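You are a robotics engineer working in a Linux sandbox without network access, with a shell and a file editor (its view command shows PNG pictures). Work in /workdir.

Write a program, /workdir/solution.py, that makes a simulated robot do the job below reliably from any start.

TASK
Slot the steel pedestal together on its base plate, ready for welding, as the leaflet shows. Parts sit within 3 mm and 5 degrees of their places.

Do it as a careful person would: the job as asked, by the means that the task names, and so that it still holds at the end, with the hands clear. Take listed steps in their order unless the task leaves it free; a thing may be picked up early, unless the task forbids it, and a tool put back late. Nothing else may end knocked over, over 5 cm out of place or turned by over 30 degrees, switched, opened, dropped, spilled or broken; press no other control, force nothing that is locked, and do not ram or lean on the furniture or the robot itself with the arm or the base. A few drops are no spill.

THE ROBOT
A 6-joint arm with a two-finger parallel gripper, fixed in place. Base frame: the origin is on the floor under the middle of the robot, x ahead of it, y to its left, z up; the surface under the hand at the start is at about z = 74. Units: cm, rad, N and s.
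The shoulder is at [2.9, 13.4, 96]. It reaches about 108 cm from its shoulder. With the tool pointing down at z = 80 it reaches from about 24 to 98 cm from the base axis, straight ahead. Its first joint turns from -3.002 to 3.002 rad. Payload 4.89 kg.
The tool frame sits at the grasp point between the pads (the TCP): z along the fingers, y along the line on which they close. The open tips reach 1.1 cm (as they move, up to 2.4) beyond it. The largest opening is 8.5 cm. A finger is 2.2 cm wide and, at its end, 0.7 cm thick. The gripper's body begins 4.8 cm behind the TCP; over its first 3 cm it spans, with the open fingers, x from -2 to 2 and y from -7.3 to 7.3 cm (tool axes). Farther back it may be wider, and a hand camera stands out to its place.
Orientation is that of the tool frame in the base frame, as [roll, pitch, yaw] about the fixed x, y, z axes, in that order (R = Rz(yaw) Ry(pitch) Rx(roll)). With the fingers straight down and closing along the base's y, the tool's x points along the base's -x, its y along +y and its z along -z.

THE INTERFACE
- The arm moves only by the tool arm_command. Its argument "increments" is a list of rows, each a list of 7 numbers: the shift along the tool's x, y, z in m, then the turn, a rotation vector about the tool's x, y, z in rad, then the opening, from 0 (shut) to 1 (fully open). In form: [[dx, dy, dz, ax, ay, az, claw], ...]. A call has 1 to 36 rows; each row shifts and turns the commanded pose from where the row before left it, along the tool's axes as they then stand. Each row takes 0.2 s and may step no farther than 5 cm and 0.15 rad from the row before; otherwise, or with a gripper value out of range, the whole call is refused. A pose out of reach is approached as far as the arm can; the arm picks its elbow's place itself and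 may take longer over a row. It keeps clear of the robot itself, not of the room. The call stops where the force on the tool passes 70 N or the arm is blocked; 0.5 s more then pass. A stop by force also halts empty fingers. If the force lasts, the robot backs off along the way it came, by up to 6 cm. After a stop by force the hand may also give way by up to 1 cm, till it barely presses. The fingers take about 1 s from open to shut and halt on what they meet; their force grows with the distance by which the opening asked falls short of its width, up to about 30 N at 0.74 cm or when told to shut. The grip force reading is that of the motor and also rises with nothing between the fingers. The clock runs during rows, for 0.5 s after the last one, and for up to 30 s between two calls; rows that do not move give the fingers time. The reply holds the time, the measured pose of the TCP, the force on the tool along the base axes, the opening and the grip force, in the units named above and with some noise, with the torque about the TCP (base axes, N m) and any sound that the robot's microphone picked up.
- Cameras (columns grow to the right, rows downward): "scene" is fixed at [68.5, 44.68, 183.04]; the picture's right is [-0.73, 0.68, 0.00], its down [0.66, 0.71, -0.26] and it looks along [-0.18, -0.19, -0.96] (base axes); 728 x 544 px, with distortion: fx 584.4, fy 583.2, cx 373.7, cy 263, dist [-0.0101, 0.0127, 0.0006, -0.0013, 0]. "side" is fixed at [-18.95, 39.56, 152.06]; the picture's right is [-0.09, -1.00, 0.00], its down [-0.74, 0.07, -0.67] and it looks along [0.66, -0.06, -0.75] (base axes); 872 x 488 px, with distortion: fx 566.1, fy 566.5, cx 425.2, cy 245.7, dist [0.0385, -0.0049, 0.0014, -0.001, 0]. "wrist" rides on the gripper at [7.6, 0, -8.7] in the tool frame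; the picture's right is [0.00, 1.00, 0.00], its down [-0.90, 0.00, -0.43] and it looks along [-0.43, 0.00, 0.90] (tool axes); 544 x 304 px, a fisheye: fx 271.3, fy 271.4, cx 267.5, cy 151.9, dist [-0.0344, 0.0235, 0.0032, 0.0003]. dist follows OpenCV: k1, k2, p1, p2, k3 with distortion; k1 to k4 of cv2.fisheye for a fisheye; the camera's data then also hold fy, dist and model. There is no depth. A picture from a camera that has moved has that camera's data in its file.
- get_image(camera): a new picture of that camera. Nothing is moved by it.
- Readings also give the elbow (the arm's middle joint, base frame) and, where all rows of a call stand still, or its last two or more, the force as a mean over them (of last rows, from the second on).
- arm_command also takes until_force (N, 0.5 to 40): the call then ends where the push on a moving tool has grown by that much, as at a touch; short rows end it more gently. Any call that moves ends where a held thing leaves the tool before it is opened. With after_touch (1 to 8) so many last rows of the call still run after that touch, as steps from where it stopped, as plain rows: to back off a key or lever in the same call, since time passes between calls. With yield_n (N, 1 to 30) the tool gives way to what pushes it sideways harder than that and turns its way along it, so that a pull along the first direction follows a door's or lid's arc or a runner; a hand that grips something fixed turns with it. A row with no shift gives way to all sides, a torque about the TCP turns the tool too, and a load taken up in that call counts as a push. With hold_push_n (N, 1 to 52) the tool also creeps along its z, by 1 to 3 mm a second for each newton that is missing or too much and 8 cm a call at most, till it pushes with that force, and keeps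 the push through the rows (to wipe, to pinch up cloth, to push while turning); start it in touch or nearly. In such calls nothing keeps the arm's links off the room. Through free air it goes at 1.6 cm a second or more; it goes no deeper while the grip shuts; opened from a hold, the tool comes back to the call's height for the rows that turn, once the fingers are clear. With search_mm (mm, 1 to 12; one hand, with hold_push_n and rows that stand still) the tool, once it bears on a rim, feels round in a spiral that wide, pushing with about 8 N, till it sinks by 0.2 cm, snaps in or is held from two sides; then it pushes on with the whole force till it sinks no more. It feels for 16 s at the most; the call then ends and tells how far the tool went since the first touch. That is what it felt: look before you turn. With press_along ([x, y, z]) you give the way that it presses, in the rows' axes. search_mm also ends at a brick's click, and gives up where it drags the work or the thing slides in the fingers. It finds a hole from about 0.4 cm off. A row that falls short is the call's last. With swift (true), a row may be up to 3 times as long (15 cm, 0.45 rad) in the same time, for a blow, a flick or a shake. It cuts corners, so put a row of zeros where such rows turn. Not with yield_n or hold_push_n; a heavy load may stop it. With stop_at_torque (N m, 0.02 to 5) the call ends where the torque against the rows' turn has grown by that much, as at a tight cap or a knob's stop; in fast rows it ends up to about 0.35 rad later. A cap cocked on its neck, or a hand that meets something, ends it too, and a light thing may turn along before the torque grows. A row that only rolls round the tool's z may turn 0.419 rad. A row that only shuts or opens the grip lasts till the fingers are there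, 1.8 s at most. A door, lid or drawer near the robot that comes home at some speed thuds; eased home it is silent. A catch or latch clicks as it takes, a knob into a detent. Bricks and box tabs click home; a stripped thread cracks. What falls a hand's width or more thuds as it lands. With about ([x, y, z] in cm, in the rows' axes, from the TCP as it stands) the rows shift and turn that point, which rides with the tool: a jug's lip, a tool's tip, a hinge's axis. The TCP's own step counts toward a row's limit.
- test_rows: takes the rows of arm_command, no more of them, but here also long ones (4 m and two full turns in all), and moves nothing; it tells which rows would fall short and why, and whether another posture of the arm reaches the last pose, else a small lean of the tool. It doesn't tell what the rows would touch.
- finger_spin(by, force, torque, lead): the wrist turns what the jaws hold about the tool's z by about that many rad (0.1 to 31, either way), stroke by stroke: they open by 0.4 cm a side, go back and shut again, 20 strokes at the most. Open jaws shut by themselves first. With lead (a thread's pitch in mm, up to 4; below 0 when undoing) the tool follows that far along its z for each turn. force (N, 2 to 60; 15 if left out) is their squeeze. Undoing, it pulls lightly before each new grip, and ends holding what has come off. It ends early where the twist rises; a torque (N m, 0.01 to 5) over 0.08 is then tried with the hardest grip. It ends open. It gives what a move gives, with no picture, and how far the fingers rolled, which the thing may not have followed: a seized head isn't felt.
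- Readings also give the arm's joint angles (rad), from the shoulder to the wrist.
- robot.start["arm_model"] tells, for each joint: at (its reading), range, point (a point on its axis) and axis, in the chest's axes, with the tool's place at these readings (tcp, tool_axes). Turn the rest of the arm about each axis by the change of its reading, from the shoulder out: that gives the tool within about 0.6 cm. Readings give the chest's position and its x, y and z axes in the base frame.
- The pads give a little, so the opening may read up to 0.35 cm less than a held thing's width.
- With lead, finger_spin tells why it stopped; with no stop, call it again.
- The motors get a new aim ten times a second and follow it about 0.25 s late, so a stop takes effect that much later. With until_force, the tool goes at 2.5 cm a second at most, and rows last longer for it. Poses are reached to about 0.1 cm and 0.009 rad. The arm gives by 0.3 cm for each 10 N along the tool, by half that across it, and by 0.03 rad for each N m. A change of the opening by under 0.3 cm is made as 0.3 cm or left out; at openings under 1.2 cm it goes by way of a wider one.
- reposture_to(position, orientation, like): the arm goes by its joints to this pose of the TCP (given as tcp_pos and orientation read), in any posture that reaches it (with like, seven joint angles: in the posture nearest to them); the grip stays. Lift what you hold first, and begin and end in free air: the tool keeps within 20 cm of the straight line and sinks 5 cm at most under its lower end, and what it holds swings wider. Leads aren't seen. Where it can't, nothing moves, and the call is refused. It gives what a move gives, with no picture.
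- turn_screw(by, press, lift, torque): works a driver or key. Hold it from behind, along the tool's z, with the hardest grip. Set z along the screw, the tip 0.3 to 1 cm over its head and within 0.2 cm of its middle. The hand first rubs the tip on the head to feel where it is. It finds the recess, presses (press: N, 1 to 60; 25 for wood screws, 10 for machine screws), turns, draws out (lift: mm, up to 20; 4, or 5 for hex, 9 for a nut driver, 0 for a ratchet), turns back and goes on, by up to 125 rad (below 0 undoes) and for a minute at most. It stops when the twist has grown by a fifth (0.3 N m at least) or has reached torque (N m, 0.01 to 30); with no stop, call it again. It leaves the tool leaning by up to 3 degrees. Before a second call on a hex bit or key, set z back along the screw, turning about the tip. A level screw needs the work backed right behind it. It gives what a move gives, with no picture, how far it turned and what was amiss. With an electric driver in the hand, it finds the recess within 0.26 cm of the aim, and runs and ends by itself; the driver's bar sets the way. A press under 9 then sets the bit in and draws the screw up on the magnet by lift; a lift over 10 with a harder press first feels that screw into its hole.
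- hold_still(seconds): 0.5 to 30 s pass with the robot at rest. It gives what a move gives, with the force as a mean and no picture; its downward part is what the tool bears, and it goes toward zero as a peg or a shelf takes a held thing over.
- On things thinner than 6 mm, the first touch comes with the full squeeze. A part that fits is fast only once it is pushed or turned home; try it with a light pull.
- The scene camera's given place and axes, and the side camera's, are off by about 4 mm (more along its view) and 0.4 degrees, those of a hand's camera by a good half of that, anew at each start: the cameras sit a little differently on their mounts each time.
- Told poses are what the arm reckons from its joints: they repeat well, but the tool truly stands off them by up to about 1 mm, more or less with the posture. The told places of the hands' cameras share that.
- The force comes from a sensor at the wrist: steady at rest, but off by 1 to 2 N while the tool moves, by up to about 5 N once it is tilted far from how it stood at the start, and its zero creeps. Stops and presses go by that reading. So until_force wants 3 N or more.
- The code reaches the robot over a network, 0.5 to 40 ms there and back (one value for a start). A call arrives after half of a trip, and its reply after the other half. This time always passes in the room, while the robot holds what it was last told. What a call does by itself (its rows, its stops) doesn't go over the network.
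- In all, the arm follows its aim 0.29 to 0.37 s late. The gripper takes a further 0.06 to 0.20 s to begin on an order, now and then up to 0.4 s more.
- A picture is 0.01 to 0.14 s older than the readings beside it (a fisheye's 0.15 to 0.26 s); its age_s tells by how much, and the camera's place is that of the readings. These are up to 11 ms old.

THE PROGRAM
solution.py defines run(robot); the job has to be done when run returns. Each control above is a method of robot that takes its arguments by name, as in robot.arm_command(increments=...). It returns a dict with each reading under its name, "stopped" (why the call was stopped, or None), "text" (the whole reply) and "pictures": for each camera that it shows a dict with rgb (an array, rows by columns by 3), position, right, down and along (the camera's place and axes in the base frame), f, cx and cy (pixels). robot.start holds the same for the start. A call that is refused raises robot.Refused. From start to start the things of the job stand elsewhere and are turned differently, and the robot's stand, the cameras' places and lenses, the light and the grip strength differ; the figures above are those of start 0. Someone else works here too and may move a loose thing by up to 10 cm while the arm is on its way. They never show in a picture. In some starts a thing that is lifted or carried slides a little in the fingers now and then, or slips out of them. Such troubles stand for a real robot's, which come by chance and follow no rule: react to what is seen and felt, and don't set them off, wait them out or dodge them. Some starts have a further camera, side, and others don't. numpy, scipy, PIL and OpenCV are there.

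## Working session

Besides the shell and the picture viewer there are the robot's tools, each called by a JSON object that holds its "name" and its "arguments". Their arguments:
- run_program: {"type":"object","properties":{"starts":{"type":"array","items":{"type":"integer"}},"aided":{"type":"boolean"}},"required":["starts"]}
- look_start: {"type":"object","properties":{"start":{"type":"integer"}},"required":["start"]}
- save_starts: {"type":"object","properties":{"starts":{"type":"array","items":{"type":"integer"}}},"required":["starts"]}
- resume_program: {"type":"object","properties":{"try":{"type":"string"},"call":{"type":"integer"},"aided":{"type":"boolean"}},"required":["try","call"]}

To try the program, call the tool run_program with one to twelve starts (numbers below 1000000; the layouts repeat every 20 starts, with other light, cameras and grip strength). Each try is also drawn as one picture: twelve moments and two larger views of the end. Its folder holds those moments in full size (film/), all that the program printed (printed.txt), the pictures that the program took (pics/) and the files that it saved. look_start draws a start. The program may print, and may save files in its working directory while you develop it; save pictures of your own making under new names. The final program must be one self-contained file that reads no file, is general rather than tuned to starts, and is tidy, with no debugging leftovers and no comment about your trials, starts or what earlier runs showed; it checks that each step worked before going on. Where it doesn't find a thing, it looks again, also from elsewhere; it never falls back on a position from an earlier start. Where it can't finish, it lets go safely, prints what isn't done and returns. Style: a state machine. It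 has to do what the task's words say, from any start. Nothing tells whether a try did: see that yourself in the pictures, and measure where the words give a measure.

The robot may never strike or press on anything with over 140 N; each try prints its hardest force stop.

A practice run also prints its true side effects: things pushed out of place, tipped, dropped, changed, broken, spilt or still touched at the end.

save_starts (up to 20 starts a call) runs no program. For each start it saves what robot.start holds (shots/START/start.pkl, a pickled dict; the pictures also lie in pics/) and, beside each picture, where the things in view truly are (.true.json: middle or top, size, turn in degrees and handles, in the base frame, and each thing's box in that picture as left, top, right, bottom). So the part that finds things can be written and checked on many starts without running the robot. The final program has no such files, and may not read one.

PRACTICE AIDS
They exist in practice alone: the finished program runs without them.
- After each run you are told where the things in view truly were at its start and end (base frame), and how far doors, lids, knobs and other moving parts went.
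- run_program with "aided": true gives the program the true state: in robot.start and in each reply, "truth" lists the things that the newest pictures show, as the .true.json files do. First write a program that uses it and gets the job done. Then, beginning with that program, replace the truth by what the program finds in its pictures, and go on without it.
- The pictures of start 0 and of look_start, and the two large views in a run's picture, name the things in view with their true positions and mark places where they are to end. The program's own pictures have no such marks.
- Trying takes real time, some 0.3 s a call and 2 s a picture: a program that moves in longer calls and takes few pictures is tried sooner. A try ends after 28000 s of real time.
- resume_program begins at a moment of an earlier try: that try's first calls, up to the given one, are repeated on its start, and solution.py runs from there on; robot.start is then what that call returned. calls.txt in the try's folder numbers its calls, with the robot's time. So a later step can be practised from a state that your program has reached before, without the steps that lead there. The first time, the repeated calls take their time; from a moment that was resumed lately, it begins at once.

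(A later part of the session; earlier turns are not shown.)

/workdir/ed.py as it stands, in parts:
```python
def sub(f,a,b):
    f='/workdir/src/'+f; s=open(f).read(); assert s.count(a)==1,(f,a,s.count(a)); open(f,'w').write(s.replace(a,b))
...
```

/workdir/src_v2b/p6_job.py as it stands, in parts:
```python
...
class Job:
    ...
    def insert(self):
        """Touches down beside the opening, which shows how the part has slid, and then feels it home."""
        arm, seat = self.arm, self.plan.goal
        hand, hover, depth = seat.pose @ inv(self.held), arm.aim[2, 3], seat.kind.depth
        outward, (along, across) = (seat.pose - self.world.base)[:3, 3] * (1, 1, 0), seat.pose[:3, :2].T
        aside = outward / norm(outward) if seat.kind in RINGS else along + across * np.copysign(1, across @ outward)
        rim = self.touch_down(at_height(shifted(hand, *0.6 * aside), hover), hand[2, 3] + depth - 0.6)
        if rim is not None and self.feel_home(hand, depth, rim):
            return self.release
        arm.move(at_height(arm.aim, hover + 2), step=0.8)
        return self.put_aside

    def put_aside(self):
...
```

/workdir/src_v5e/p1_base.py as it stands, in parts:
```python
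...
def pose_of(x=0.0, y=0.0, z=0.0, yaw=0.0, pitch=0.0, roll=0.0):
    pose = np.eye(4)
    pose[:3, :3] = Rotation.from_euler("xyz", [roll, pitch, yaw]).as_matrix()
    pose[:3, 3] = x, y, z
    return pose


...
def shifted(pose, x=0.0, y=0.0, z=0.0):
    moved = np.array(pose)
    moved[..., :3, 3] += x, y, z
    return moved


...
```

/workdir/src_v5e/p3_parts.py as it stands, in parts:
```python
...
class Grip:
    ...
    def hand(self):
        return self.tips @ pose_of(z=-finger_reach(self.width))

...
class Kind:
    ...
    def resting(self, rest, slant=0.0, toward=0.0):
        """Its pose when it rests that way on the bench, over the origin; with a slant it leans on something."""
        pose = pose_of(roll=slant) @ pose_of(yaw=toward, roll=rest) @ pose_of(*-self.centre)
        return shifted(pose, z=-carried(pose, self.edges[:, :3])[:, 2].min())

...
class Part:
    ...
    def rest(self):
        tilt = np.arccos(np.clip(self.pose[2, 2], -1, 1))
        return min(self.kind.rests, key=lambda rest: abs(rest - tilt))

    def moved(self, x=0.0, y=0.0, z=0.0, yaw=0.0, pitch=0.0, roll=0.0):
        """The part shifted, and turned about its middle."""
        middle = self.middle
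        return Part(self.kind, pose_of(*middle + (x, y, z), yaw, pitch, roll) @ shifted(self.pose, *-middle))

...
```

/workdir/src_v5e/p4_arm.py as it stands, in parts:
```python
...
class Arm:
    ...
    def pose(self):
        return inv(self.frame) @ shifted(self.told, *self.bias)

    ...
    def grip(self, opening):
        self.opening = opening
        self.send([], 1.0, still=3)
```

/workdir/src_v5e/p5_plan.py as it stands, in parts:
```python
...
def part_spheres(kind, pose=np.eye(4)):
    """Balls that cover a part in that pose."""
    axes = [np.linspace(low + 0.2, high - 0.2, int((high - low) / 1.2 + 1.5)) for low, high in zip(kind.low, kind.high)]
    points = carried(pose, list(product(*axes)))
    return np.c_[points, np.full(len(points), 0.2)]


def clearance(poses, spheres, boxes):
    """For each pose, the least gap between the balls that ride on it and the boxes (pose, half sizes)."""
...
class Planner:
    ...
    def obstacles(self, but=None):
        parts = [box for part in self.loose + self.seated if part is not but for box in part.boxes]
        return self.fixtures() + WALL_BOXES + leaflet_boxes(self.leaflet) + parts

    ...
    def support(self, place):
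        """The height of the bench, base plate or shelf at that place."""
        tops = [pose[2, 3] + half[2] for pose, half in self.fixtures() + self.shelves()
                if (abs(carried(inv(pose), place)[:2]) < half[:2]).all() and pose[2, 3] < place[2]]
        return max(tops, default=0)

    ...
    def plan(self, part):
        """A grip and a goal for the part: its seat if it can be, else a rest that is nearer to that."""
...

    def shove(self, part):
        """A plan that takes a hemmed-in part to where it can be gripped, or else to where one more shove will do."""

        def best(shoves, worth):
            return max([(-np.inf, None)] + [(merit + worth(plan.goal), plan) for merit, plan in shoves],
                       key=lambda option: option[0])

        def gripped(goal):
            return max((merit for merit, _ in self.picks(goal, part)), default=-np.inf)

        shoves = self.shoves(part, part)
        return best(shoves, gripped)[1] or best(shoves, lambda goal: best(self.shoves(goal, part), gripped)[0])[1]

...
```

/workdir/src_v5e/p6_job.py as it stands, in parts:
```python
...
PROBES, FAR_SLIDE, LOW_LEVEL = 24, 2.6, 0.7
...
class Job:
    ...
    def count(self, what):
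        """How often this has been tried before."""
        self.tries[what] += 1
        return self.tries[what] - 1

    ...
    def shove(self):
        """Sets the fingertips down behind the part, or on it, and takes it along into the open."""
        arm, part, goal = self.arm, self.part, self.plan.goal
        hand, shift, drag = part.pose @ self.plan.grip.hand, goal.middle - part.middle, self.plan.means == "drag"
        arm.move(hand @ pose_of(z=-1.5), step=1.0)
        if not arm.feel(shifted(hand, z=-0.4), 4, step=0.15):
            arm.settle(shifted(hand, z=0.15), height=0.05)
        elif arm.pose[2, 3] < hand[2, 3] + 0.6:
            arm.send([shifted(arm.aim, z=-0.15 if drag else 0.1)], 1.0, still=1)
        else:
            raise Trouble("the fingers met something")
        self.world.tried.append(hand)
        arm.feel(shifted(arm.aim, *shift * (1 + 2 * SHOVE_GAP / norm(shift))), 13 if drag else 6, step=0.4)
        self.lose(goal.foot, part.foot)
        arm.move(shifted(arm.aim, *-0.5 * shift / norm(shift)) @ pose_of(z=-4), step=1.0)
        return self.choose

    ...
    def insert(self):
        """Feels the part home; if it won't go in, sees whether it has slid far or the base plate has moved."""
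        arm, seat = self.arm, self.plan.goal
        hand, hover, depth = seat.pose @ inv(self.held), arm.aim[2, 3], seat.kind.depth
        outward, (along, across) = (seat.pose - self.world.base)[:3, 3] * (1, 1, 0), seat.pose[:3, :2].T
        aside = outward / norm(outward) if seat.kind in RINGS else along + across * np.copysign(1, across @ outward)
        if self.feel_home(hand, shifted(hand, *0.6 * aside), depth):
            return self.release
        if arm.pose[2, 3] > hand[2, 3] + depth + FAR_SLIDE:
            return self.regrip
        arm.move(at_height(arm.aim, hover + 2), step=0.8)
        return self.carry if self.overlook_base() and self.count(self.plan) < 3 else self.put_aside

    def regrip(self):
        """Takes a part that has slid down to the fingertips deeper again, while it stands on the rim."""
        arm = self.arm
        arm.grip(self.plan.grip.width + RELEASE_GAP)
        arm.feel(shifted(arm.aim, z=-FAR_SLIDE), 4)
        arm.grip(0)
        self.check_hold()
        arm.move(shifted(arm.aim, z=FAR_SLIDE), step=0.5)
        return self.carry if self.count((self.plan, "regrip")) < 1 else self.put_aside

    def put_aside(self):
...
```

```bash
cd /workdir; cat src/p3_parts.py; cat q32.py; cat off2.py; cat mkres.py; cat ed.py
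```

```text
# ---------------------------------------------------------------- the parts

UPRIGHT, LYING, UPSIDE_DOWN = 0.0, QUARTER, np.pi    # the ways to rest, as tilts about a part's x
FULL_OPENING = 8.5


def finger_reach(opening):
    """How far the fingertips stand beyond the TCP: they swing forward as they close."""
    return 2.4 - 5.715 + np.sqrt(5.715 ** 2 - (opening / 2 - 0.6) ** 2)


@dataclass(eq=False)
class Grip:
    tips: np.ndarray         # where the fingertips end up, with the tool's axes, in the part's frame
    width: float
    cost: float = 0.0
    shallow: bool = False    # it holds only if the tips go right down to what the part lies on
    tight: bool = False      # the fingers open as little as they can

    @property
    def hand(self):
        return self.tips @ pose_of(z=-finger_reach(self.width))

    @property
    def opening(self):
        return self.width + (0.7 if self.tight else 1.0 if self.shallow else 1.5)


@dataclass(eq=False)
class Kind:
    name: str
    edges: np.ndarray
    rests: tuple
    grips: list
    seats: list
    stores: list
    depth: float             # how far it sinks into its opening
    spins: int = 2           # in how many positions round its z it looks the same

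    def __post_init__(self):
        self.low, self.high = self.edges[:, :3].min(0), self.edges[:, :3].max(0)
        self.centre = (self.low + self.high) / 2
        self.turns = np.array([pose_of(yaw=2 * np.pi * i / self.spins) for i in range(self.spins)])

    @property
    def channels(self):
        return (bright_metal, brass) if self is BOSS else (bright_metal,)

    def resting(self, rest, slant=0.0, toward=0.0):
        """Its pose when it rests that way on the bench, over the origin; with a slant it leans on something."""
        pose = pose_of(roll=slant) @ pose_of(yaw=toward, roll=rest) @ pose_of(*-self.centre)
        return shifted(pose, z=-carried(pose, self.edges[:, :3])[:, 2].min())

    def standing(self):
        """Poses in which it may stand on its end or on a corner."""
        if self in RINGS:
            return [self.resting(0.7)]
        return [self.resting(self.rests[-1], -QUARTER, QUARTER), self.resting(UPRIGHT, 0.5, QUARTER)]

    def leaning(self):
        """Poses in which it may be propped up on another thing."""
        if self in RINGS:
            return [self.resting(1.1), self.resting(2.4)]
        slants = [*product((-0.45, -0.85), np.arange(4) * QUARTER), (-1.2, 0)]
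        return [self.resting(self.rests[-1], *slant) for slant in slants]

    def outline(self, pose):
        """The edges of the faces that look upward in that pose, and so are lighter than the rest."""
        face, beyond = self.edges[:, 3:6] @ pose[2, :3], self.edges[:, 6:] @ pose[2, :3]
        return self.edges[(face > 0.45) & (face - beyond > 0.35)]


def plate(name, right_half, spans, seats, stores, depth, holes=()):
    """An upright plate, from the corners of its right half going up.

    It is pinched from above or aslant. Lying flat, it is taken by its edges at one of the spans (x, height).
    """
    corners = right_half + [(-x, z) for x, z in right_half[::-1]]
    edges = placed(pose_of(y=-0.2, roll=QUARTER), slab(corners, 0.4, holes))
    length, height = np.ptp(corners, axis=0)
    pinch = min(3.2, height - 0.8)
    grips = [Grip(hand_at(x, 0, -reach, 0), 0.4, abs(x) / 3 + (pinch - reach) / 2)
             for x in (0, -length / 5, length / 5) for reach in (pinch, 1.6)]
    grips += [Grip(hand_at(0, 0, -height / 2, 0, lean) @ pose_of(z=0.8), 0.4, 2.0) for lean in (-0.85, 0.85)]
    across = [(x, -span / 2, 0, span) for x, span in spans]
    if length < 7:
        across.append((0, edges[:, 2].mean(), QUARTER, length))
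    grips += [Grip(pose_of(x, 0, z, roll=-QUARTER) @ hand_at(0, 0, -0.18, heading + flip), span,
                   abs(x) / 5 + heading / 4, shallow=True)
              for x, z, heading, span in across for flip in (0, np.pi)]
    return Kind(name, edges, (UPRIGHT, LYING), grips, seats, stores, depth)


def ring(name, radius, spigot, bore, seats):
    """A bored head on a spigot. Lying on its side, it is posed with its y upward."""
    flanks = [(side * (radius if z > -1.6 else spigot), 0, z, 0, 1, 0, side, 0, 0)
              for side in (-1, 1) for z in np.arange(-0.1, -2.5, -0.2)]
    top, end, hole = circle(0, 0, radius - 0.03), circle(0, 0, spigot), circle(0, 0, bore, hole=True)
    edges = np.vstack([both_ways(top, underside(top, 1.6), underside(end, 2.5)), hole, underside(hole, 2.5), flanks])
    width = 2 * radius
    from_above = [Grip(hand_at(0, 0, -reach, 0), width, 2.4 * (1.35 - reach)) for reach in (1.35, 1.05, 0.8)]
    from_below = [Grip(hand_at(0, 0, -0.3, 0, np.pi), width)]
    from_the_side = [Grip(hand_at(0.55, 0, -0.8, 0, QUARTER), width),
                     Grip(hand_at(0.55, 0, -1.25, 0, QUARTER) @ pose_of(yaw=QUARTER), 2.5, 0.5)]
    grips = [replace(grip, tips=grip.tips @ pose_of(yaw=flip) @ pose_of(x), cost=grip.cost + abs(x))
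             for grip in from_above + from_below + from_the_side for flip in (0, np.pi) for x in (0, -0.5, 0.5)]
    grips += [Grip(hand_at(0, 0, 0, 0, lean) @ pose_of(z=1.35 - abs(lean)), width, abs(lean))
              for lean in (-0.3, 0.2, 0.4)]
    grips += [Grip(hand_at(radius - 0.92, 0, z, 0, lean) @ pose_of(yaw=flip), width)
              for z, lean in ((-1.4, QUARTER / 2), (-0.88, 3 * QUARTER / 2)) for flip in (0, np.pi)]
    return Kind(name, edges, (UPRIGHT, LYING, UPSIDE_DOWN), grips, seats, [], 0.9, spins=36)


WEB = plate("long web",
            [(2, -5), (2, -5.9), (4, -5.9), (4, -5), (7.5, -5), (7.5, 0), (5.72, 0), (5.72, -2.5), (5.28, -2.5),
             (5.28, 0), (3.55, 0), (3.55, 0.5), (1.95, 0.5), (1.95, 0), (0.22, 0), (0.22, -2.5)],
            [(0, 5), (-5.6, 5), (5.6, 5)],
            [pose_of(0, y, 6.0) for y in (2, -2)], [pose_of(-28, y, 6.4) for y in (2, 7)], 0.9)
RIB = plate("cross rib", [(1.78, -5), (1.78, -2.5), (2.22, -2.5), (2.22, -5), (5.5, -5), (5.5, -3.75), (2.9, 0)],
            [(0, 5), (-2, 5), (2, 5)],
            [pose_of(x, 0, 6.0, QUARTER) for x in (0, -5.5, 5.5)], [pose_of(24.5, y, 5.4) for y in (-3, 2, 7)], 5.0)
END_PLATE = plate("end plate", [(1, -5.9), (1, -5), (2.9, -5), (2.9, 0)], [(0, 5.9), (-2.3, 5), (2.3, 5)],
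                  [pose_of(x, 0, 6.0, QUARTER) for x in (7.77, -7.77)], [pose_of(x, -5, 6.4) for x in (-23, -33)], 0.9)
TOP_PLATE = Kind("top plate",
                 slab(rectangle(0, 0, 17, 5.6), 0.5,
                      [slot(x, y, 1.63, 0.43) for x in (-2.75, 2.75) for y in (-2, 2)]
                      + [slot(x, 0, 0.43, 1.64) for x in (-7, 7)]
                      + [circle(x, 0, 0.87, hole=True) for x in (-2.75, 2.75)]),
                 (UPRIGHT,),
                 [Grip(hand_at(x, 0, -reach, 0), 5.6, abs(x) / 2 - reach, reach < 0.5)
                  for x in (1.7, -1.7, 3.8, -3.8, 7, -7) for reach in (1.05, 0.48)],
                 [pose_of(0, 0, 6.5)], [pose_of(29.5, -11, 2.9)], 0.5)
BUSH = ring("wide bush", 1.25, 0.83, 0.5, [pose_of(x, 0, 8.1) for x in (-2.75, 2.75)])
LUG = plate("lifting lug",
            [(0.8, -3.8), (0.8, -3.3), (1.5, -3.3)]
            + [(1.5 * np.cos(a), 1.5 * np.sin(a) - 1.5) for a in np.radians(np.arange(0, 90, 12))], [(0, 3.8)],
            [pose_of(x, 0, 9.8, QUARTER) for x in (7, -7)], [pose_of(x, -11.5, 4.7) for x in (-24, -32)], 0.5,
            [circle(0, -1.5, 0.62, hole=True)])
BOSS = ring("corner boss", 1.0, 0.66, 0.4, [pose_of(x, y, 2.6) for x, y in CORNERS])
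ORDER, RINGS = (WEB, RIB, END_PLATE, TOP_PLATE, BUSH, LUG, BOSS), (BUSH, BOSS)


@dataclass(eq=False)
class Part:
    kind: Kind
    pose: np.ndarray

    @property
    def middle(self):
        return carried(self.pose, self.kind.centre)

    @property
    def bottom(self):
        return carried(self.pose, self.kind.edges[:, :3])[:, 2].min()

    @property
    def foot(self):
        return np.array([*self.middle[:2], self.bottom])

    @property
    def box(self):
        return self.pose @ pose_of(*self.kind.centre), (self.kind.high - self.kind.low) / 2

    @property
    def boxes(self):
        """Like box, but in steps down a cross rib's sloping shoulders."""
        if self.kind is not RIB:
            return [self.box]
        return [(self.pose @ pose_of(z=-2.5 - drop / 2), np.array([3.42 + 0.69 * drop, 0.2, 2.5 - drop / 2]))
                for drop in (0, 0.75, 1.5, 2.25, 3)]

    @property
    def rest(self):
        tilt = np.arccos(np.clip(self.pose[2, 2], -1, 1))
        return min(self.kind.rests, key=lambda rest: abs(rest - tilt))

    def moved(self, x=0.0, y=0.0, z=0.0, yaw=0.0, pitch=0.0, roll=0.0):
        """The part shifted, and turned about its middle."""
        middle = self.middle
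        return Part(self.kind, pose_of(*middle + (x, y, z), yaw, pitch, roll) @ shifted(self.pose, *-middle))

    def levelled(self):
        """The part resting squarely, if that is within what a measurement may be off."""
        yaw = np.arctan2(self.pose[1, 0], self.pose[0, 0])
        level = Part(self.kind, pose_of(yaw=yaw) @ self.kind.resting(self.rest))
        level = level.moved(*self.middle - level.middle)
        gaps = carried(level.pose, self.kind.edges[:, :3]) - carried(self.pose, self.kind.edges[:, :3])
        return level if norm(gaps, axis=1).max() < 0.3 else self

    def sits_at(self, seat, within):
        turn = min(norm(turn_between(self.pose @ turn, seat.pose)) for turn in self.kind.turns)
        return norm(self.middle - seat.middle) < within and turn < 0.15


# ---------------------------------------------------------------- finding parts

ANY_WAY, ON_THE_LEVEL = (1, 1, 1, 0.2, 0.1, 0.1), (0.5, 0.5, 0, 0.05, 0, 0)


def measure(pictures, part, spread):
    """The part as fitted to the pictures from where it is expected, and the share of it that was seen."""
    outline = part.kind.outline(part.pose)

    def views(numbers):
        expected = placed(part.moved(*numbers).pose, outline)
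        return [(picture, expected) for picture in pictures]

    fits = [fit_edges(views, np.zeros(6), spread, channel, (5, 3, 2, 1.5)) for channel in part.kind.channels]
    numbers, share = fits[0] if fits[0][1] > 0.65 else max(fits, key=lambda fit: fit[1])
    return part.moved(*numbers), share


def looks_yellow(picture, part):
    """Glare may whiten a boss's top, so its flank counts too."""
    inside = carried(part.pose, 0.2 * part.kind.centre + 0.8 * part.kind.edges[None, :, :3])
    red, blue = (picture.sample(picture.rgb[..., i], inside, 0) for i in (0, 2))
    return (red - blue > 0.25 * (red + 20)).mean() > 0.22


def confirm(picture, part):
    """The part as the picture shows it, or None if it is not where it is thought to be."""
    found, share = measure([picture], part, ON_THE_LEVEL)
    shift = carried(inv(part.pose), found.middle) - part.kind.centre
    if part.rest == UPRIGHT and part.kind not in (TOP_PLATE, *RINGS):
        return part if share > 0.45 and abs(shift[1]) < 0.3 else None    # seen from its end, its length tells little
    return found if share > 0.45 and norm(shift) < 0.4 else None


def sightings(picture, kind, poses, place, radius, boxes):
    """What looks like such a part in one of the poses, turned any way, round a place and apart from the boxes.

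    Gives pairs of a score and a part, the best first.
    """
    found = []
    for pose, channel in product(poses, kind.channels):
        turn = 2 * np.pi if abs(pose[2, 2]) < 0.99 else 0 if kind in RINGS else np.pi
        pose = shifted(pose, z=place[2])
        fits = match_outline(picture, channel, placed(pose, kind.outline(pose)), place, radius, turn, boxes)
        found += [(score, Part(kind, shift @ pose)) for score, shift in fits]
    found = [(score, part) for score, part in found if looks_yellow(picture, part) == (kind is BOSS)]
    return sorted(found, key=lambda sighting: -sighting[0])


def identify(pictures, kind, place, boxes, guesses):
    """The parts of that kind that the pictures agree on round a place, each with the share of it that was seen."""

    def likeliest(poses, some_pictures, count):
        seen = [each for picture in some_pictures for each in sightings(picture, kind, poses, place, 4.5, boxes)]
        return [part for _, part in sorted(seen, key=lambda sighting: -sighting[0])[:count]]

    poses = [kind.resting(rest) for rest in kind.rests] + kind.standing()
    parts = [part for pose in poses for part in likeliest([pose], pictures, 4)]
    fits = [measure(pictures, part, ANY_WAY) for part in guesses + parts + likeliest(kind.leaning(), pictures[1:2], 10)]
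    return [(part, share) for part, share in fits
            if part.bottom > -0.45 and share > (0.5 if kind in RINGS and abs(part.pose[2, 2]) < 0.9 else 0.65)]
exec(open('off2.py').read())
for run,n,K in (('045_start144',290,RIB),('045_start143',650,TOP_PLATE)):
  self=W=world(run,n)
  print([(p.kind.name[-4:],np.round(p.middle[:2],1).tolist()) for p in W.loose if p.kind in RINGS]); print(W.leaflet[:3,3],ypr(W.leaflet))
  part=[p for p in W.loose if p.kind is K][0]; print(part.middle,ypr(part.pose),part.bottom)
  for m,p in W.shoves(part,part): print(round(m,2),p.means,p.goal.middle,len(W.picks(p.goal,part)))
  points, shut = carried(part.pose, part.kind.edges[:, :3]), hand_spheres(0)
  yaw = np.arctan2(part.pose[1, 0], part.pose[0, 0])
  for quarter, skew, distance in product(range(4), (0,), (3, 8, 16)):
    track = pose_of(*part.middle[:2], 0, yaw + quarter * QUARTER + skew)
    shift, goal = distance * track[:3, 0], part.moved(*distance * track[:3, 0])
    way = np.array([shifted(part.pose, *share * shift + (0, 0, 0.3)) for share in np.linspace(0, 1, 9)])
    room = clearance(way, part_spheres(part.kind), self.obstacles(part))
    print(shift.round(1),room.round(2))
exec(open('lg.py').read())
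class R:
    start=dict(tcp_pos=[50,20,100],orientation=[3.14,0,3.14],width=8.5,pictures={})
def world(run,n):
    s=[s for s in pickle.load(open(f'runs/{run}/snaps.pkl','rb')) if s['n']<=n][-1]
    A=Arm(R); A.frame=np.array(s['frame']); A.can_visit=lambda *a:True
    W=Planner(A); pl=lambda ps:[Part(ORDER[k],np.array(p)) for k,p in ps]
    W.leaflet,W.base=np.array(s['leaflet']),np.array(s['base']); W.loose,W.empty,W.seated=pl(s['loose']),pl(s['empty']),pl(s['seated'])
    return W
def show(plan,part): return plan and (plan.means,'lean',np.degrees(np.arccos(-(part.pose@plan.grip.hand)[2,2])).round(),plan.grip.width,plan.goal.middle,ypr(plan.goal.pose))
"""mkres.py RUN CALL : writes x_res.py with the last snapshot at or before CALL"""
import pickle,sys
S=[s for s in pickle.load(open(f'runs/{sys.argv[1]}/snaps.pkl','rb')) if s['n']<=int(sys.argv[2])]
s=[x for x in S if x['n']==S[-1]['n']][0]
open('x_res.py','w').write(f'\n_J["resume"] = {s!r}\n'); print('resume at call',s['n'],'loose',len(s['loose']),'seated',len(s['seated']),'leads',len(s['leads']))
def sub(f,a,b):
    f='/workdir/src/'+f; s=open(f).read(); assert s.count(a)==1,(f,a,s.count(a)); open(f,'w').write(s.replace(a,b))
def between(f,a,b,new):
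    g='/workdir/src/'+f; s=open(g).read(); i=s.index(a); j=s.index(b,i) if b else len(s); open(g,'w').write(s[:i]+new+s[j:])
```

```bash
cd /workdir; cat src/p4_arm.py; cat src/dev.py; cat x_drop.py x_cfg.py x_pat.py x_stop.py; cat q35.py
```

```text
# ---------------------------------------------------------------- the arm

WRIST_CAMERA, WRIST_VIEW = np.array([7.6, 0, -8.7]), np.array([-0.43, 0, 0.9])
FIRST_AXIS, SHOULDER_OFFSET = np.array([6.0, 0, 96]), 13.4
UPPER_ARM, FOREARM, WRIST_LINK, HAND_LENGTH = 42.5, 39.2, 10.0, 24.2


class Trouble(Exception):
    """A step did not go as planned."""


def row_between(a, b):
    return [*(inv(a) @ b)[:3, 3] / 100, *turn_between(a, b)]


class Arm:
    """The robot's arm and cameras, spoken to in the work frame."""

    def __init__(self, robot):
        self.robot = robot
        self.reading = robot.start
        self.frame = pose_of(z=BENCH_HEIGHT)
        self.mount = np.eye(4)
        self.bias = np.zeros(3)
        self.eyes = []
        self.aim = self.pose
        self.opening = min(self.width, FULL_OPENING)
        self.fixed_cameras = [name for name in robot.start["pictures"] if name != "wrist"]

    @property
    def told(self):
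        return pose_of(*self.reading["tcp_pos"], *self.reading["orientation"][::-1])

    @property
    def pose(self):
        return inv(self.frame) @ shifted(self.told, *self.bias)

    @property
    def width(self):
        return self.reading["width"]

    @property
    def force(self):
        return self.reading["contact_force"] @ self.frame[:3, :3]

    def rebase(self, change):
        self.frame = self.frame @ change
        self.aim = inv(change) @ self.aim

    # ---- what it can reach

    def posture(self, poses):
        """The first joint's angle, how far out from and over the shoulder the forearm ends, the last joint's angle."""
        poses = self.frame @ poses
        x, y, z = (poses[..., :3, i] for i in range(3))
        wrist = poses[..., :3, 3] - HAND_LENGTH * z - FIRST_AXIS
        bearing = (np.arctan2(wrist[..., 1], wrist[..., 0])
                   - np.arcsin(np.minimum(1, SHOULDER_OFFSET / norm(wrist[..., :2], axis=-1))))
        outward = np.stack([np.cos(bearing), np.sin(bearing), 0 * bearing], -1)
        link = np.cross(np.cross([0, 0, 1], outward), z)
        end = wrist + WRIST_LINK * link / (norm(link, axis=-1, keepdims=True) + 1e-9)
        return bearing, (end * outward).sum(-1), end[..., 2], np.arctan2(-(link * y).sum(-1), (link * x).sum(-1))

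    def twist(self, poses):
        return self.posture(poses)[3]

    def reaches(self, poses):
        """Whether the arm gets there without folding up, or leaning back so far that it meets the robot's body."""
        bearing, out, up, twist = self.posture(poses)
        span = np.hypot(out, up).clip(1)
        spread = np.arccos(np.clip((UPPER_ARM ** 2 + span ** 2 - FOREARM ** 2) / (2 * UPPER_ARM * span), -1, 1))
        elbow = UPPER_ARM * np.cos(np.arctan2(up, out) + spread)
        return (out > 10) & (span > 16.5) & (span < 78.5) & (elbow > 26 * bearing - 32) & (abs(twist) < 2.85)

    def turning(self, start, goal, shares):
        """Poses that far from start to goal, turned the way round that the last joint allows."""
        roll = self.twist(goal) - self.twist(start)
        swing = turn_between(start, goal @ pose_of(yaw=-roll))
        poses = start + np.multiply.outer(shares, goal - start)
        turns = Rotation.from_rotvec(np.outer(shares, swing)) * Rotation.from_rotvec(np.outer(shares, [0, 0, roll]))
        poses[:, :3, :3] = start[:3, :3] @ turns.as_matrix()
        return poses

    def can_visit(self, *goals):
        """Asks the robot whether it could go through these poses."""
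        poses = [self.aim]
        for goal in goals:
            poses += list(self.turning(poses[-1], goal, np.arange(1, 6) / 5))
        rows = [[*map(float, row_between(a, b)), 0.0] for a, b in zip(poses, poses[1:])]
        try:
            return not self.robot.test_rows(increments=rows).get("would fall short")
        except self.robot.Refused:
            return False

    # ---- seeing

    def picture(self, data):
        picture = Picture(data)
        return picture.posed(inv(self.frame) @ picture.pose)

    def look(self, camera="wrist"):
        data = self.robot.get_image(camera=camera)["pictures"][camera]
        picture = self.picture(data)
        if camera != "wrist":
            return picture
        self.eyes.append((self.told, np.array(data["position"])))
        return picture.posed(picture.pose @ self.mount)

    def find_bias(self):
        """How far the TCP's readings lie, sideways, from where the wrist camera's places put it."""
        terms = np.vstack([np.c_[told[:2, :3], np.eye(2)] for told, _ in self.eyes] + [[0, 0, 1, 0, 0]])
        gaps = np.concatenate([eye[:2] - told[:2, 3] for told, eye in self.eyes] + [WRIST_CAMERA[2:]])
        self.bias[:2] = np.linalg.lstsq(terms, gaps, rcond=None)[0][3:]

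    # ---- moving

    def send(self, goals, step, still=0, **options):
        """Runs rows through these poses; gives why they were stopped, or None."""
        rows, claw = [], float(np.clip(self.opening / FULL_OPENING, 0, 1))
        for goal in goals:
            for pose in poses_between(self.aim, goal, step):
                rows.append([*map(float, row_between(self.aim, pose)), claw])
                self.aim = pose
        rows += [[0.0] * 6 + [claw]] * still
        for first in range(0, len(rows), 36):
            try:
                self.reading = self.robot.arm_command(increments=rows[first:first + 36], **options)
            except self.robot.Refused as refusal:
                self.aim = self.pose
                raise Trouble(refusal)
            if self.reading["stopped"]:
                self.aim = self.pose
                return self.reading["stopped"]
        return None

    def move(self, *goals, step=4.0, still=0):
        """Goes through free air by way of these poses."""
        stopped = self.send(goals, step, still)
        pose = self.pose
        gap, turn = self.aim[:3, 3] - pose[:3, 3], turn_between(pose, self.aim)
        if stopped or norm(gap) > 2.0 or norm(turn) > 0.2:
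            self.aim = pose
            raise Trouble(stopped or "the arm fell short of its aim")
        self.aim = shifted(pose, *np.clip(gap, -0.07, 0.07))
        self.aim[:3, :3] = pose[:3, :3] @ Rotation.from_rotvec(np.clip(turn, -0.005, 0.005)).as_matrix()

    def feel(self, goal, force, step=0.25):
        """Goes slowly toward a pose; tells whether a touch stopped it."""
        stopped = self.send([goal], step, until_force=force)
        if stopped and "left the tool" in stopped:
            raise Trouble(stopped)
        return bool(stopped)

    def settle(self, goal, height=0.15):
        """Corrects what the last move left between the hand and this pose."""
        for _ in range(3):
            turned = norm(turn_between(self.pose, goal)) > 0.006
            if not turned and (abs(self.pose - goal)[:3, 3] < (0.045, 0.045, height)).all():
                break
            self.aim = self.pose if turned else shifted(self.aim, *(self.pose - self.aim)[:3, 3])
            self.move(goal, still=1)

    def grip(self, opening):
        self.opening = opening
        self.send([], 1.0, still=3)


# ======== development hooks (not part of the program)
import time as _time, io as _io
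_buf = _io.StringIO(); _print = print
def print(*a): _print(*a, file=_buf)
_J = {}
def _r(a, n=2): return np.round(np.array(a, float), n).tolist()
def _ypr(P): return _r(np.degrees(Rotation.from_matrix(P[:3, :3]).as_euler("xyz"))[::-1], 1)
def _desc(p): return p and f"{p.kind.name} {_r(p.middle)} ypr {_ypr(p.pose)}"
def _hand(P): return f"{_r(P[:3, 3], 1)} lean {np.degrees(np.arccos(np.clip(-P[2, 2], -1, 1))):.0f} twist {np.degrees(_J['job'].arm.twist(P)):.0f}"
def _wrap(name, show, cls=None):
    f = getattr(cls, name) if cls else globals()[name]
    def g(*a, **k):
        r = f(*a, **k); s = show(r, a)
        if s is not None: print("    ", name, s)
        return r
    if cls: setattr(cls, name, g)
    else: globals()[name] = g
_wrap("fit_edges", lambda r, a: (_r(r[0], 3), round(float(r[1]), 2)) if _J["state"] in ("calibrate", "approach", "carry", "inspect", "review") else None)
_wrap("find_fixture", lambda r, a: (_r(r[0][:3, 3]), _ypr(r[0]), round(float(r[1]), 2)))
_wrap("find_leaflet", lambda r, a: (_r(r[0][:3, 3]), _ypr(r[0]), round(float(r[1]), 2)))
_wrap("sightings", lambda r, a: (a[1].name, [(round(float(s), 2), _r(p.middle[:2], 0), round(p.rest, 1)) for s, p in r[:5]]) if _J["state"] == "scan" else None)
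_wrap("find", lambda r, a: (a[1].name, _r(a[2], 1), _desc(r), _true(r or Part(a[1], pose_of(*a[2])))), Job)
_wrap("plan", lambda r, a: (_desc(a[1]), r and (r.means if r.means != "grasp" else "", "pick", _hand(a[1].pose @ r.grip.hand), "w", r.grip.width, "tips", _r(r.grip.tips[:3, 3]), "to", _desc(r.goal), _hand(r.goal.pose @ r.grip.hand))), Planner)
_wrap("move_base", lambda r, a: (_r(a[1][:2, 3]), _ypr(a[1])[0]), Planner)
_wrap("find_bias", lambda r, a: _r(a[0].bias, 3), Arm)
def _true(part):
    J = _J["job"]; T = _J.get("truth")
    c = [(carried(inv(J.arm.frame), t["centre"]), t) for t in T or [] if part.kind.name in t["name"]]
    if not c: return ""
    q, t = min(c, key=lambda c: norm(c[0] - part.middle))
    return f"TRUE-exp {_r(q - part.middle)} at {_r(q)} yaw {t['yaw']} tilt {t['tilt']}"
class _Spy:
    def __init__(s, r): s._r = r; s.n = 0; s.log = []; s.touches = 0; s.snaps = []
    def __getattr__(s, k):
        v = getattr(s._r, k)
        if k in ("start", "Refused") or not callable(v): return v
        def f(**kw):
            pass
            o = _J["inject"](s, v, kw) if k == "arm_command" and "inject" in _J else v(**kw)
            s.n += 1; J = _J.get("job")
            if k == "test_rows":
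                if o.get("would fall short"): print("     test_rows:", str(o["would fall short"])[:200])
            elif k == "get_image" and J:
                A = J.arm; p = J.part or (J.plan and J.plan.goal if _J["state"] == "inspect" else None); _J["truth"] = o.get("truth")
                s.log.append(dict(n=s.n, cam=kw["camera"], frame=A.frame.copy(), mount=A.mount.copy(), tcp=A.pose, held=None if J.held is None else J.held.copy(), state=_J.get("state"),
                                  kind=p and p.kind.name, part=p and p.pose.copy(), truth=o.get("truth"), width=A.width, leaflet=J.world.leaflet))
                msg = _true(Part(p.kind, A.pose @ J.held) if J.held is not None else p) if p else ""
                print(f"   [{s.n}] pic {kw['camera']} tcp {_r(A.pose[:3, 3])} {msg}")
            elif J and (o.get("stopped") or "until_force" in kw or norm(o["contact_force"][:2]) > 5 or _J["state"] in ("scoop", "release", "shove")):
                P = inv(J.arm.frame) @ pose_of(*(o["tcp_pos"] + J.arm.bias), *o["orientation"][::-1])
                print(f"   [{s.n}] t={o['clock']} {kw.get('until_force', '')} at {_r(P[:3, 3])} F {o['contact_force']} M {o['moment']} w {o['width']} | {str(o['stopped']).split(';')[0].replace('stopped in row','r').replace('the force on the tool changed by as much as was asked','F')}")
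            return o
        return f
class _Abort(Exception): pass
def _state(name):
    f = getattr(Job, name)
    def g(self):
        _J["state"] = name
        _J["looks"] = _J.get("looks", 0) + 1 if name in ("scan", "examine", "choose") else 0
        if _J["looks"] > 2 * _J.get("patience", 1e9) and self.tries["recover"]: print("NOTE search aborted"); raise _Abort
        if name == "choose": self.arm.robot.snaps.append(_snap(self))
        else: print(f"== {name} {self.part.kind.name if self.part else ''} call {self.arm.robot.n} t={self.arm.reading.get('clock')} w={self.arm.width}" + (f" lead {self.lead.promise:.2f} {_r(self.lead.place, 1)}" if name in ("scan", "examine") else ""))
        return f(self)
    setattr(Job, name, g)
for _n in "survey calibrate choose scan examine approach shove scoop grasp carry insert put_aside set_down release inspect review recover finish".split():
    if hasattr(Job, _n): _state(_n)
_fh = Job.feel_home; _td = Job.touch_down
def _tdc(s, *a): s.arm.robot.touches += 1; return _td(s, *a)
Job.touch_down = _tdc
def _pr(s, hand, beside, depth):
    n = s.arm.robot.touches; r = _fh(s, hand, beside, depth)
    print("     PROBE", s.part.kind.name, r, "off", _r((s.arm.pose - hand)[:3, 3]), "touches", s.arm.robot.touches - n - 1, "slide", round((s.arm.pose - hand)[2, 3], 2)); return r
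Job.feel_home = _pr
def _snap(J):
    A, W = J.arm, J.world; pl = lambda ps: [(ORDER.index(p.kind), p.pose.tolist()) for p in ps]
    return dict(n=A.robot.n, frame=A.frame.tolist(), mount=A.mount.tolist(), bias=A.bias.tolist(), leaflet=W.leaflet.tolist(), base=W.base.tolist(), loose=pl(W.loose), empty=pl(W.empty), seated=pl(W.seated), opening=float(A.opening),
                leads=[(float(l.promise), l.place.tolist(), l.kind and ORDER.index(l.kind), float(l.side)) for l in J.leads])
def _restore(J, S):
    A, W = J.arm, J.world; pl = lambda ps: [Part(ORDER[k], np.array(p)) for k, p in ps]
    A.frame, A.mount, A.bias, W.leaflet, W.base = (np.array(S[k]) for k in ("frame", "mount", "bias", "leaflet", "base"))
    W.loose, W.empty, W.seated = pl(S["loose"]), pl(S["empty"]), pl(S["seated"]); A.aim = A.pose; A.opening = S["opening"]
    J.leads = [Lead(p, np.array(q), None if k is None else ORDER[k], h) for p, q, k, h in S["leads"]]
    J.calibrated = True; J.survey = J.choose; A.robot.n = S["n"]
def run(robot):
    import pickle, traceback
    spy = _Spy(robot); job = _J["job"] = Job(spy); t = _time.time(); _J["state"] = ""
    try:
        if "resume" in _J: _restore(job, _J["resume"])
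        if "setup" in _J: _J["setup"](job)
        job.run()
    except _Abort: pass
    except Exception: print("CRASH", traceback.format_exc())
    print("END real", round(_time.time() - t), "s; calls", spy.n, "pics", len(spy.log), "left", [s.kind.name for s in job.world.empty])
    pickle.dump(spy.log, open("log.pkl", "wb")); pickle.dump(spy.snaps, open("snaps.pkl", "wb"))
    open("full.txt", "w").write(_buf.getvalue())
    _print("\n".join(l[:130] for l in _buf.getvalue().split("\n") if l.startswith(("END", "CRASH", "Trace", "  File", "NOTE search")) or "Error" in l)[-500:])

_DROP = dict(p=0.35, most=5, kinds=None, seed=0)
def _setup(job):
    st = job.arm.robot.start
    rng = np.random.default_rng([_DROP["seed"], int(abs(np.asarray(st["pictures"]["wrist"]["rgb"], float).sum())) % 100000] if st.get("pictures") and "wrist" in st["pictures"] else _DROP["seed"])
    seen, done = set(), []
    def inject(spy, call, kw):
        rows = kw["increments"]
        if _J["state"] == "carry" and job.held is not None and len(rows) > 4 and job.plan.goal in job.world.empty and id(job.plan) not in seen:
            seen.add(id(job.plan)); done.append(job.plan)
            k = job.part.kind
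            if sum(d == 1 for d in done if isinstance(d, int)) < _DROP["most"] and (not _DROP["kinds"] or k.name in _DROP["kinds"]) and rng.random() < _DROP["p"]:
                done.append(1); n = int(rng.integers(1, len(rows) - 1))
                w = min(1.0, (job.arm.width + 1.0) / 8.5)
                o = call(increments=(rows[:n] + [r[:6] + [w] for r in rows[n:n + 2]])[:33] + [[0.0] * 6 + [w]] * 3); spy.n += 1
                o = call(increments=[[0.0] * 7] * 2)
                print(f"NOTE injected drop of {k.name} at row {n}/{len(rows)}")
                o = dict(o); o["stopped"] = "stopped in row 1: the held thing left the tool"
                return o
        return call(**kw)
    _J["inject"] = inject
_J["setup"] = _setup
_DROP.update(p=0.4, most=5, seed=7); _J["patience"]=50
_J["patience"]=60

_ch = Job.choose
def _choose(self):
    if len(self.world.seated) >= 2: raise _Abort
    return _ch(self)
Job.choose = _choose
exec(open('off2.py').read())
from multiprocessing import Pool
RUNS=sorted(os.path.basename(d) for d in glob.glob('runs/042_*')+glob.glob('runs/038_*')+glob.glob('runs/033_*'))
def trial(run):
    S=pickle.load(open(f'runs/{run}/snaps.pkl','rb')); out=[]
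    s=[s for s in S if len(s['loose'])==16][0]; W=world(run,s['n']); W.loose=[Part(ORDER[k],np.array(p)) for k,p in s['loose']]
    for i in range(30):
        if not W.empty: break
        p,plan=W.next_move(W.empty[0].kind)
        if not plan: out.append('NONE'); break
        h=p.pose@plan.grip.hand
        out.append(f"{p.kind.name[-4:]}{'' if plan.goal in W.empty else '*'+plan.means}{np.degrees(np.arccos(np.clip(-h[2,2],-1,1))):.0f}/{plan.grip.tips[2,3]:.1f}{'t'*plan.grip.tight}")
        if plan.goal in W.empty: W.loose.remove(p); W.empty.remove(plan.goal); W.seated.append(plan.goal)
        else: p.pose=plan.goal.pose
    return run+' '+' '.join(out)
if __name__=='__main__': print('\n'.join(Pool(2).map(trial,RUNS,1)))
```

```bash
cd /workdir; export OMP_NUM_THREADS=1; cat > e1.py <<'EOF'
from ed import *
sub('p3_parts.py', '''    def levelled(self):
        """The part resting squarely, if that is within what a measurement may be off."""
        yaw = np.arctan2(self.pose[1, 0], self.pose[0, 0])
        level = Part(self.kind, pose_of(yaw=yaw) @ self.kind.resting(self.rest))
        level = level.moved(*self.middle - level.middle)
        gaps =''', '''    def squared(self):
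        """The part turned about its middle into the nearest of its ways to rest."""
        level = Part(self.kind, pose_of(yaw=np.arctan2(self.pose[1, 0], self.pose[0, 0])) @ self.kind.resting(self.rest))
        return level.moved(*self.middle - level.middle)

    def levelled(self):
        """The part resting squarely, if that is within what a measurement may be off."""
        level = self.squared()
        gaps =''')
sub('p5_plan.py', '''    def shove(self, part):
''', '''    def settled(self, part, but):
        """The part as it comes to rest at its place: squarely, unless it still leans on something."""
        level = part.squared()
        level = level.moved(z=self.support(part.foot + (0, 0, 0.2)) - level.bottom)
        room = clearance(shifted(level.pose[None], z=0.2), part_spheres(part.kind), self.obstacles(but))[0]
        return level if room > 0 else part

    def shove(self, part):
''')
sub('p5_plan.py', '''            shift, goal = distance * track[:3, 0], part.moved(*distance * track[:3, 0])
''', '''            shift = distance * track[:3, 0]
            goal = self.settled(part.moved(*shift), but)
''')
sub('p6_job.py', '''        hand, shift, drag = part.pose @ self.plan.grip.hand, goal.middle - part.middle, self.plan.means == "drag"
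''', '''        hand, drag = part.pose @ self.plan.grip.hand, self.plan.means == "drag"
        shift = (goal.middle - part.middle) * (1, 1, 0)
''')
sub('p6_job.py', '''        if arm.pose[2, 3] > hand[2, 3] + depth + FAR_SLIDE:
            return self.regrip
''', '''        if 0 < arm.pose[2, 3] - hand[2, 3] - depth - FAR_SLIDE < 1:
            return self.regrip
''')
sub('p6_job.py', '''        return self.carry if self.count((self.plan, "regrip")) < 1 else self.put_aside
''', '''        return self.put_aside
''')
EOF
python3 e1.py; ./build.sh dev x_pat.py; cat lg.py | head -20; time python3 q32.py
```

```text
1797 solution.py
import pickle,json,glob,sys,os
exec(''.join(open(f).read() for f in sorted(glob.glob(os.environ.get('SRC','/workdir/src')+'/p[1-9]_*.py'))))
np.set_printoptions(precision=3,suppress=True,linewidth=170)
def rawpic(path):
    d=json.load(open(path[:-4]+'.json')); d['rgb']=cv2.imread(path)[:,:,::-1]; return Picture(d)
def runlog(name):
    d=f'/workdir/runs/{name}'; L=pickle.load(open(d+'/log.pkl','rb'))
    files=sorted(f for f in glob.glob(d+'/pics/*.png') if not os.path.basename(f).startswith('000')); files.sort(key=lambda f:int(os.path.basename(f).split('_')[0]))
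    files=files[len(files)-len(L):]
    for e,f in zip(L,files): e['file']=f
    return L
def pic(e):
    p=rawpic(e['file']); return p.posed(inv(e['frame'])@p.pose@(e['mount'] if e['cam']=='wrist' else np.eye(4)))
def dots(p,P,col=(255,0,0),im=None,r=1,s=1,g=.75):
    if im is None: im=cv2.resize((255*(p.rgb/255)**g).astype('u1'),None,fx=s,fy=s,interpolation=cv2.INTER_CUBIC)
    for q in p.project(P):
        cv2.circle(im,tuple(int((x+.5)*s) for x in np.clip(q,-1e4,1e4)),r,col,-1)
    return im
def sheet(ims,cols,out,scale=1):
    ims=[cv2.resize(i,None,fx=scale,fy=scale,interpolation=cv2.INTER_AREA if scale<1 else cv2.INTER_CUBIC) for i in ims]
[('bush', [-28.0, -1.6]), ('boss', [0.0, -14.0]), ('boss', [37.5, 22.1]), ('boss', [47.9, -13.5]), ('bush', [34.6, -20.2])]
[-12.439  12.378  -0.032] [-5.991  0.     0.   ]
[12.688 -2.09   0.911] [-90.028   0.029  71.748] -0.0647726998718059
-0.88 drag [12.686 -5.09   0.911] 0
-0.98 drag [12.685 -7.09   0.911] 0
-1.14 drag [ 12.684 -10.09    0.911] 0
-1.34 drag [ 12.682 -14.09    0.2  ] 6
-0.88 drag [12.688 -5.09   0.911] 0
-0.98 drag [12.688 -7.09   0.911] 0
-1.14 drag [ 12.688 -10.09    0.911] 0
-1.34 drag [ 12.688 -14.09    0.2  ] 6
-2.14 shove [11.518 -4.853  1.2  ] 4
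-0.22 shove [13.855 -4.854  0.911] 0
-0.32 shove [14.633 -6.697  0.2  ] 0
-0.89 shove [14.839 -4.182  0.2  ] 0
-0.26 shove [14.779  0.061  0.2  ] 0
-0.88 drag [12.689  0.91   0.911] 0
-0.98 drag [12.69   2.91   0.911] 0
-1.13 drag [12.692  5.91   0.911] 0
-1.33 drag [12.694  9.91   0.911] 0
-1.92 drag [12.695 13.91   0.2  ] 0
-0.88 drag [12.688  0.91   0.911] 0
-0.98 drag [12.688  2.91   0.911] 0
-1.13 drag [12.688  5.91   0.911] 0
-1.33 drag [12.688  9.91   0.911] 0
-1.92 drag [12.688 13.91   0.2  ] 0
-0.15 shove [13.857  0.672  0.911] 0
-0.25 shove [14.637  2.514  0.2  ] 0
-2.23 shove [11.521  0.673  1.2  ] 0
[-0. -3. -0.] [0.29 0.29 0.29 0.29 0.29 0.29 0.29 0.29 0.29]
[-0. -8. -0.] [0.29 0.29 0.29 0.29 0.29 0.29 0.29 0.29 0.29]
[ -0. -16.  -0.] [0.29 0.29 0.29 0.29 0.29 0.29 0.29 0.29 0.29]
[ 3. -0. -0.] [ 0.29  0.29  0.29  0.29  0.29  0.29  0.18 -0.2  -0.57]
[ 8. -0. -0.] [ 0.29  0.29  0.29 -0.57 -1.11 -1.11 -1.11 -1.11 -1.11]
[16. -0. -0.] [ 0.29  0.29 -1.11 -1.11 -1.11 -1.11 -1.11 -1.11 -1.11]
[0. 3. 0.] [0.29 0.29 0.29 0.29 0.29 0.29 0.29 0.29 0.29]
[0. 8. 0.] [0.29 0.29 0.29 0.29 0.29 0.29 0.29 0.29 0.29]
[ 0. 16.  0.] [0.29 0.29 0.29 0.29 0.29 0.29 0.29 0.29 0.29]
[-3.  0.  0.] [ 0.29  0.17  0.01  0.01  0.01 -0.3  -0.35 -0.35 -0.35]
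[-8.  0.  0.] [ 0.29  0.01 -0.35 -0.35 -0.71 -0.71 -0.71 -0.71 -0.71]
[-16.   0.   0.] [ 0.29 -0.35 -0.71 -0.71 -0.71 -0.71 -0.71 -0.71 -0.71]
[('boss', [23.2, 22.4]), ('boss', [44.9, -11.9]), ('boss', [36.0, 17.5]), ('bush', [49.2, 15.5]), ('boss', [40.3, 18.1])]
[-2.004 18.577 -0.022] [4.975 0.    0.   ]
[ 0.073 -7.067  0.956] [ 1.914 -0.046 14.915] -0.012835113916497942
-0.78 shove [ 3.072 -6.967  0.956] 0
-1.98 drag [ 5.071 -6.9    0.956] 0
-2.16 drag [ 8.069 -6.8    0.956] 0
-1.21 drag [ 3.073 -7.067  0.956] 0
-1.49 drag [ 5.073 -7.067  0.956] 0
-1.69 drag [ 8.073 -7.067  0.956] 0
-1.56 drag [ 2.874 -8.142  0.956] 0
-1.66 drag [ 4.741 -8.859  0.956] 0
-1.81 drag [ 7.542 -9.935  0.956] 0
-0.91 shove [ 2.796 -5.807  0.956] 0
-1.05 shove [ 4.611 -4.967  0.956] 0
-1.35 shove [ 2.091 -4.846  0.956] 0
-1.33 shove [-2.147 -5.05   0.956] 0
-1.43 drag [-2.925 -7.167  0.956] 0
-1.37 drag [-4.924 -7.234  0.956] 0
-1.42 drag [-7.922 -7.334  0.956] 0
-1.46 drag [-2.927 -7.067  0.956] 0
-1.4 drag [-4.927 -7.067  0.956] 0
-1.45 drag [-7.927 -7.067  0.956] 0
-0.78 shove [-2.727 -5.992  0.956] 0
-0.94 shove [-4.594 -5.275  0.956] 0
-1.59 drag [-2.649 -8.327  0.956] 0
-1.92 drag [-4.464 -9.167  0.956] 0
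-1.82 drag [ -7.187 -10.427   0.25 ] 2
-1.97 drag [-1.944 -9.288  0.956] 0
-2.11 drag [ -3.288 -10.768   0.25 ] 0
-2.22 drag [ -5.305 -12.989   0.25 ] 6
-2.42 drag [ -7.995 -15.95    0.25 ] 6
-1.38 drag [  0.174 -10.065   0.956] 0
-1.44 drag [  0.241 -12.064   0.25 ] 6
-1.42 drag [  0.341 -15.063   0.25 ] 6
-1.21 drag [  0.073 -10.067   0.956] 0
-1.31 drag [  0.073 -12.067   0.25 ] 6
-1.45 drag [  0.073 -15.067   0.25 ] 6
-1.56 drag [-1.002 -9.868  0.956] 0
-1.66 drag [ -1.719 -11.735   0.25 ] 6
-1.94 drag [ -2.794 -14.536   0.25 ] 6
-1.56 drag [ 1.333 -9.79   0.956] 0
-1.66 drag [  2.173 -11.605   0.25 ] 6
-1.81 drag [  3.433 -14.327   0.25 ] 6
-2.05 drag [ 2.294 -9.084  0.956] 0
-2.38 drag [  3.775 -10.429   0.25 ] 0
-2.23 drag [  5.995 -12.446   0.25 ] 6
-2.44 drag [  8.956 -15.135   0.25 ] 6
[3.  0.1 0. ] [-0.36 -0.31 -0.35 -0.3  -0.25 -0.32 -0.24 -0.19 -0.26]
[8.  0.3 0. ] [-0.36 -0.2  -0.39 -0.26 -0.08 -0.18 -0.37 -0.24 -0.32]
[16.   0.5  0. ] [-0.36 -0.39 -0.08 -0.37 -0.32 -1.05 -1.06 -1.06 -1.06]
[-0.1  3.   0. ] [-0.36 -0.38 -0.37 -0.35 -0.39 -0.4  -0.4  -0.56 -0.66]
[-0.3  8.   0. ] [-0.36 -0.36 -0.4  -0.66 -0.67 -0.67 -0.67 -0.67 -0.67]
[-0.5 16.   0. ] [-0.36 -0.4  -0.67 -0.67 -0.67 -0.67 -0.67 -0.67 -0.67]
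[-3.  -0.1  0. ] [-0.36 -0.39 -0.37 -0.38 -0.33 -0.37 -0.32 -0.27 -0.31]
[-8.  -0.3  0. ] [-0.36 -0.26 -0.3  -0.31 -0.12 -0.12 -0.29 -0.33 -0.23]
[-16.   -0.5   0. ] [-0.36 -0.3  -0.12 -0.29 -0.23 -0.83 -1.07 -1.07 -1.07]
[ 0.1 -3.   0. ] [-0.36 -0.37 -0.38 -0.04  0.21  0.33  0.33  0.33  0.33]
[ 0.3 -8.   0. ] [-0.36 -0.17  0.33  0.33  0.33  0.33  0.33  0.33  0.33]
[  0.5 -16.    0. ] [-0.36  0.33  0.33  0.33  0.33  0.33  0.33  0.33  0.33]
real	0m9.517s
user	0m9.408s
sys	0m0.076s
```

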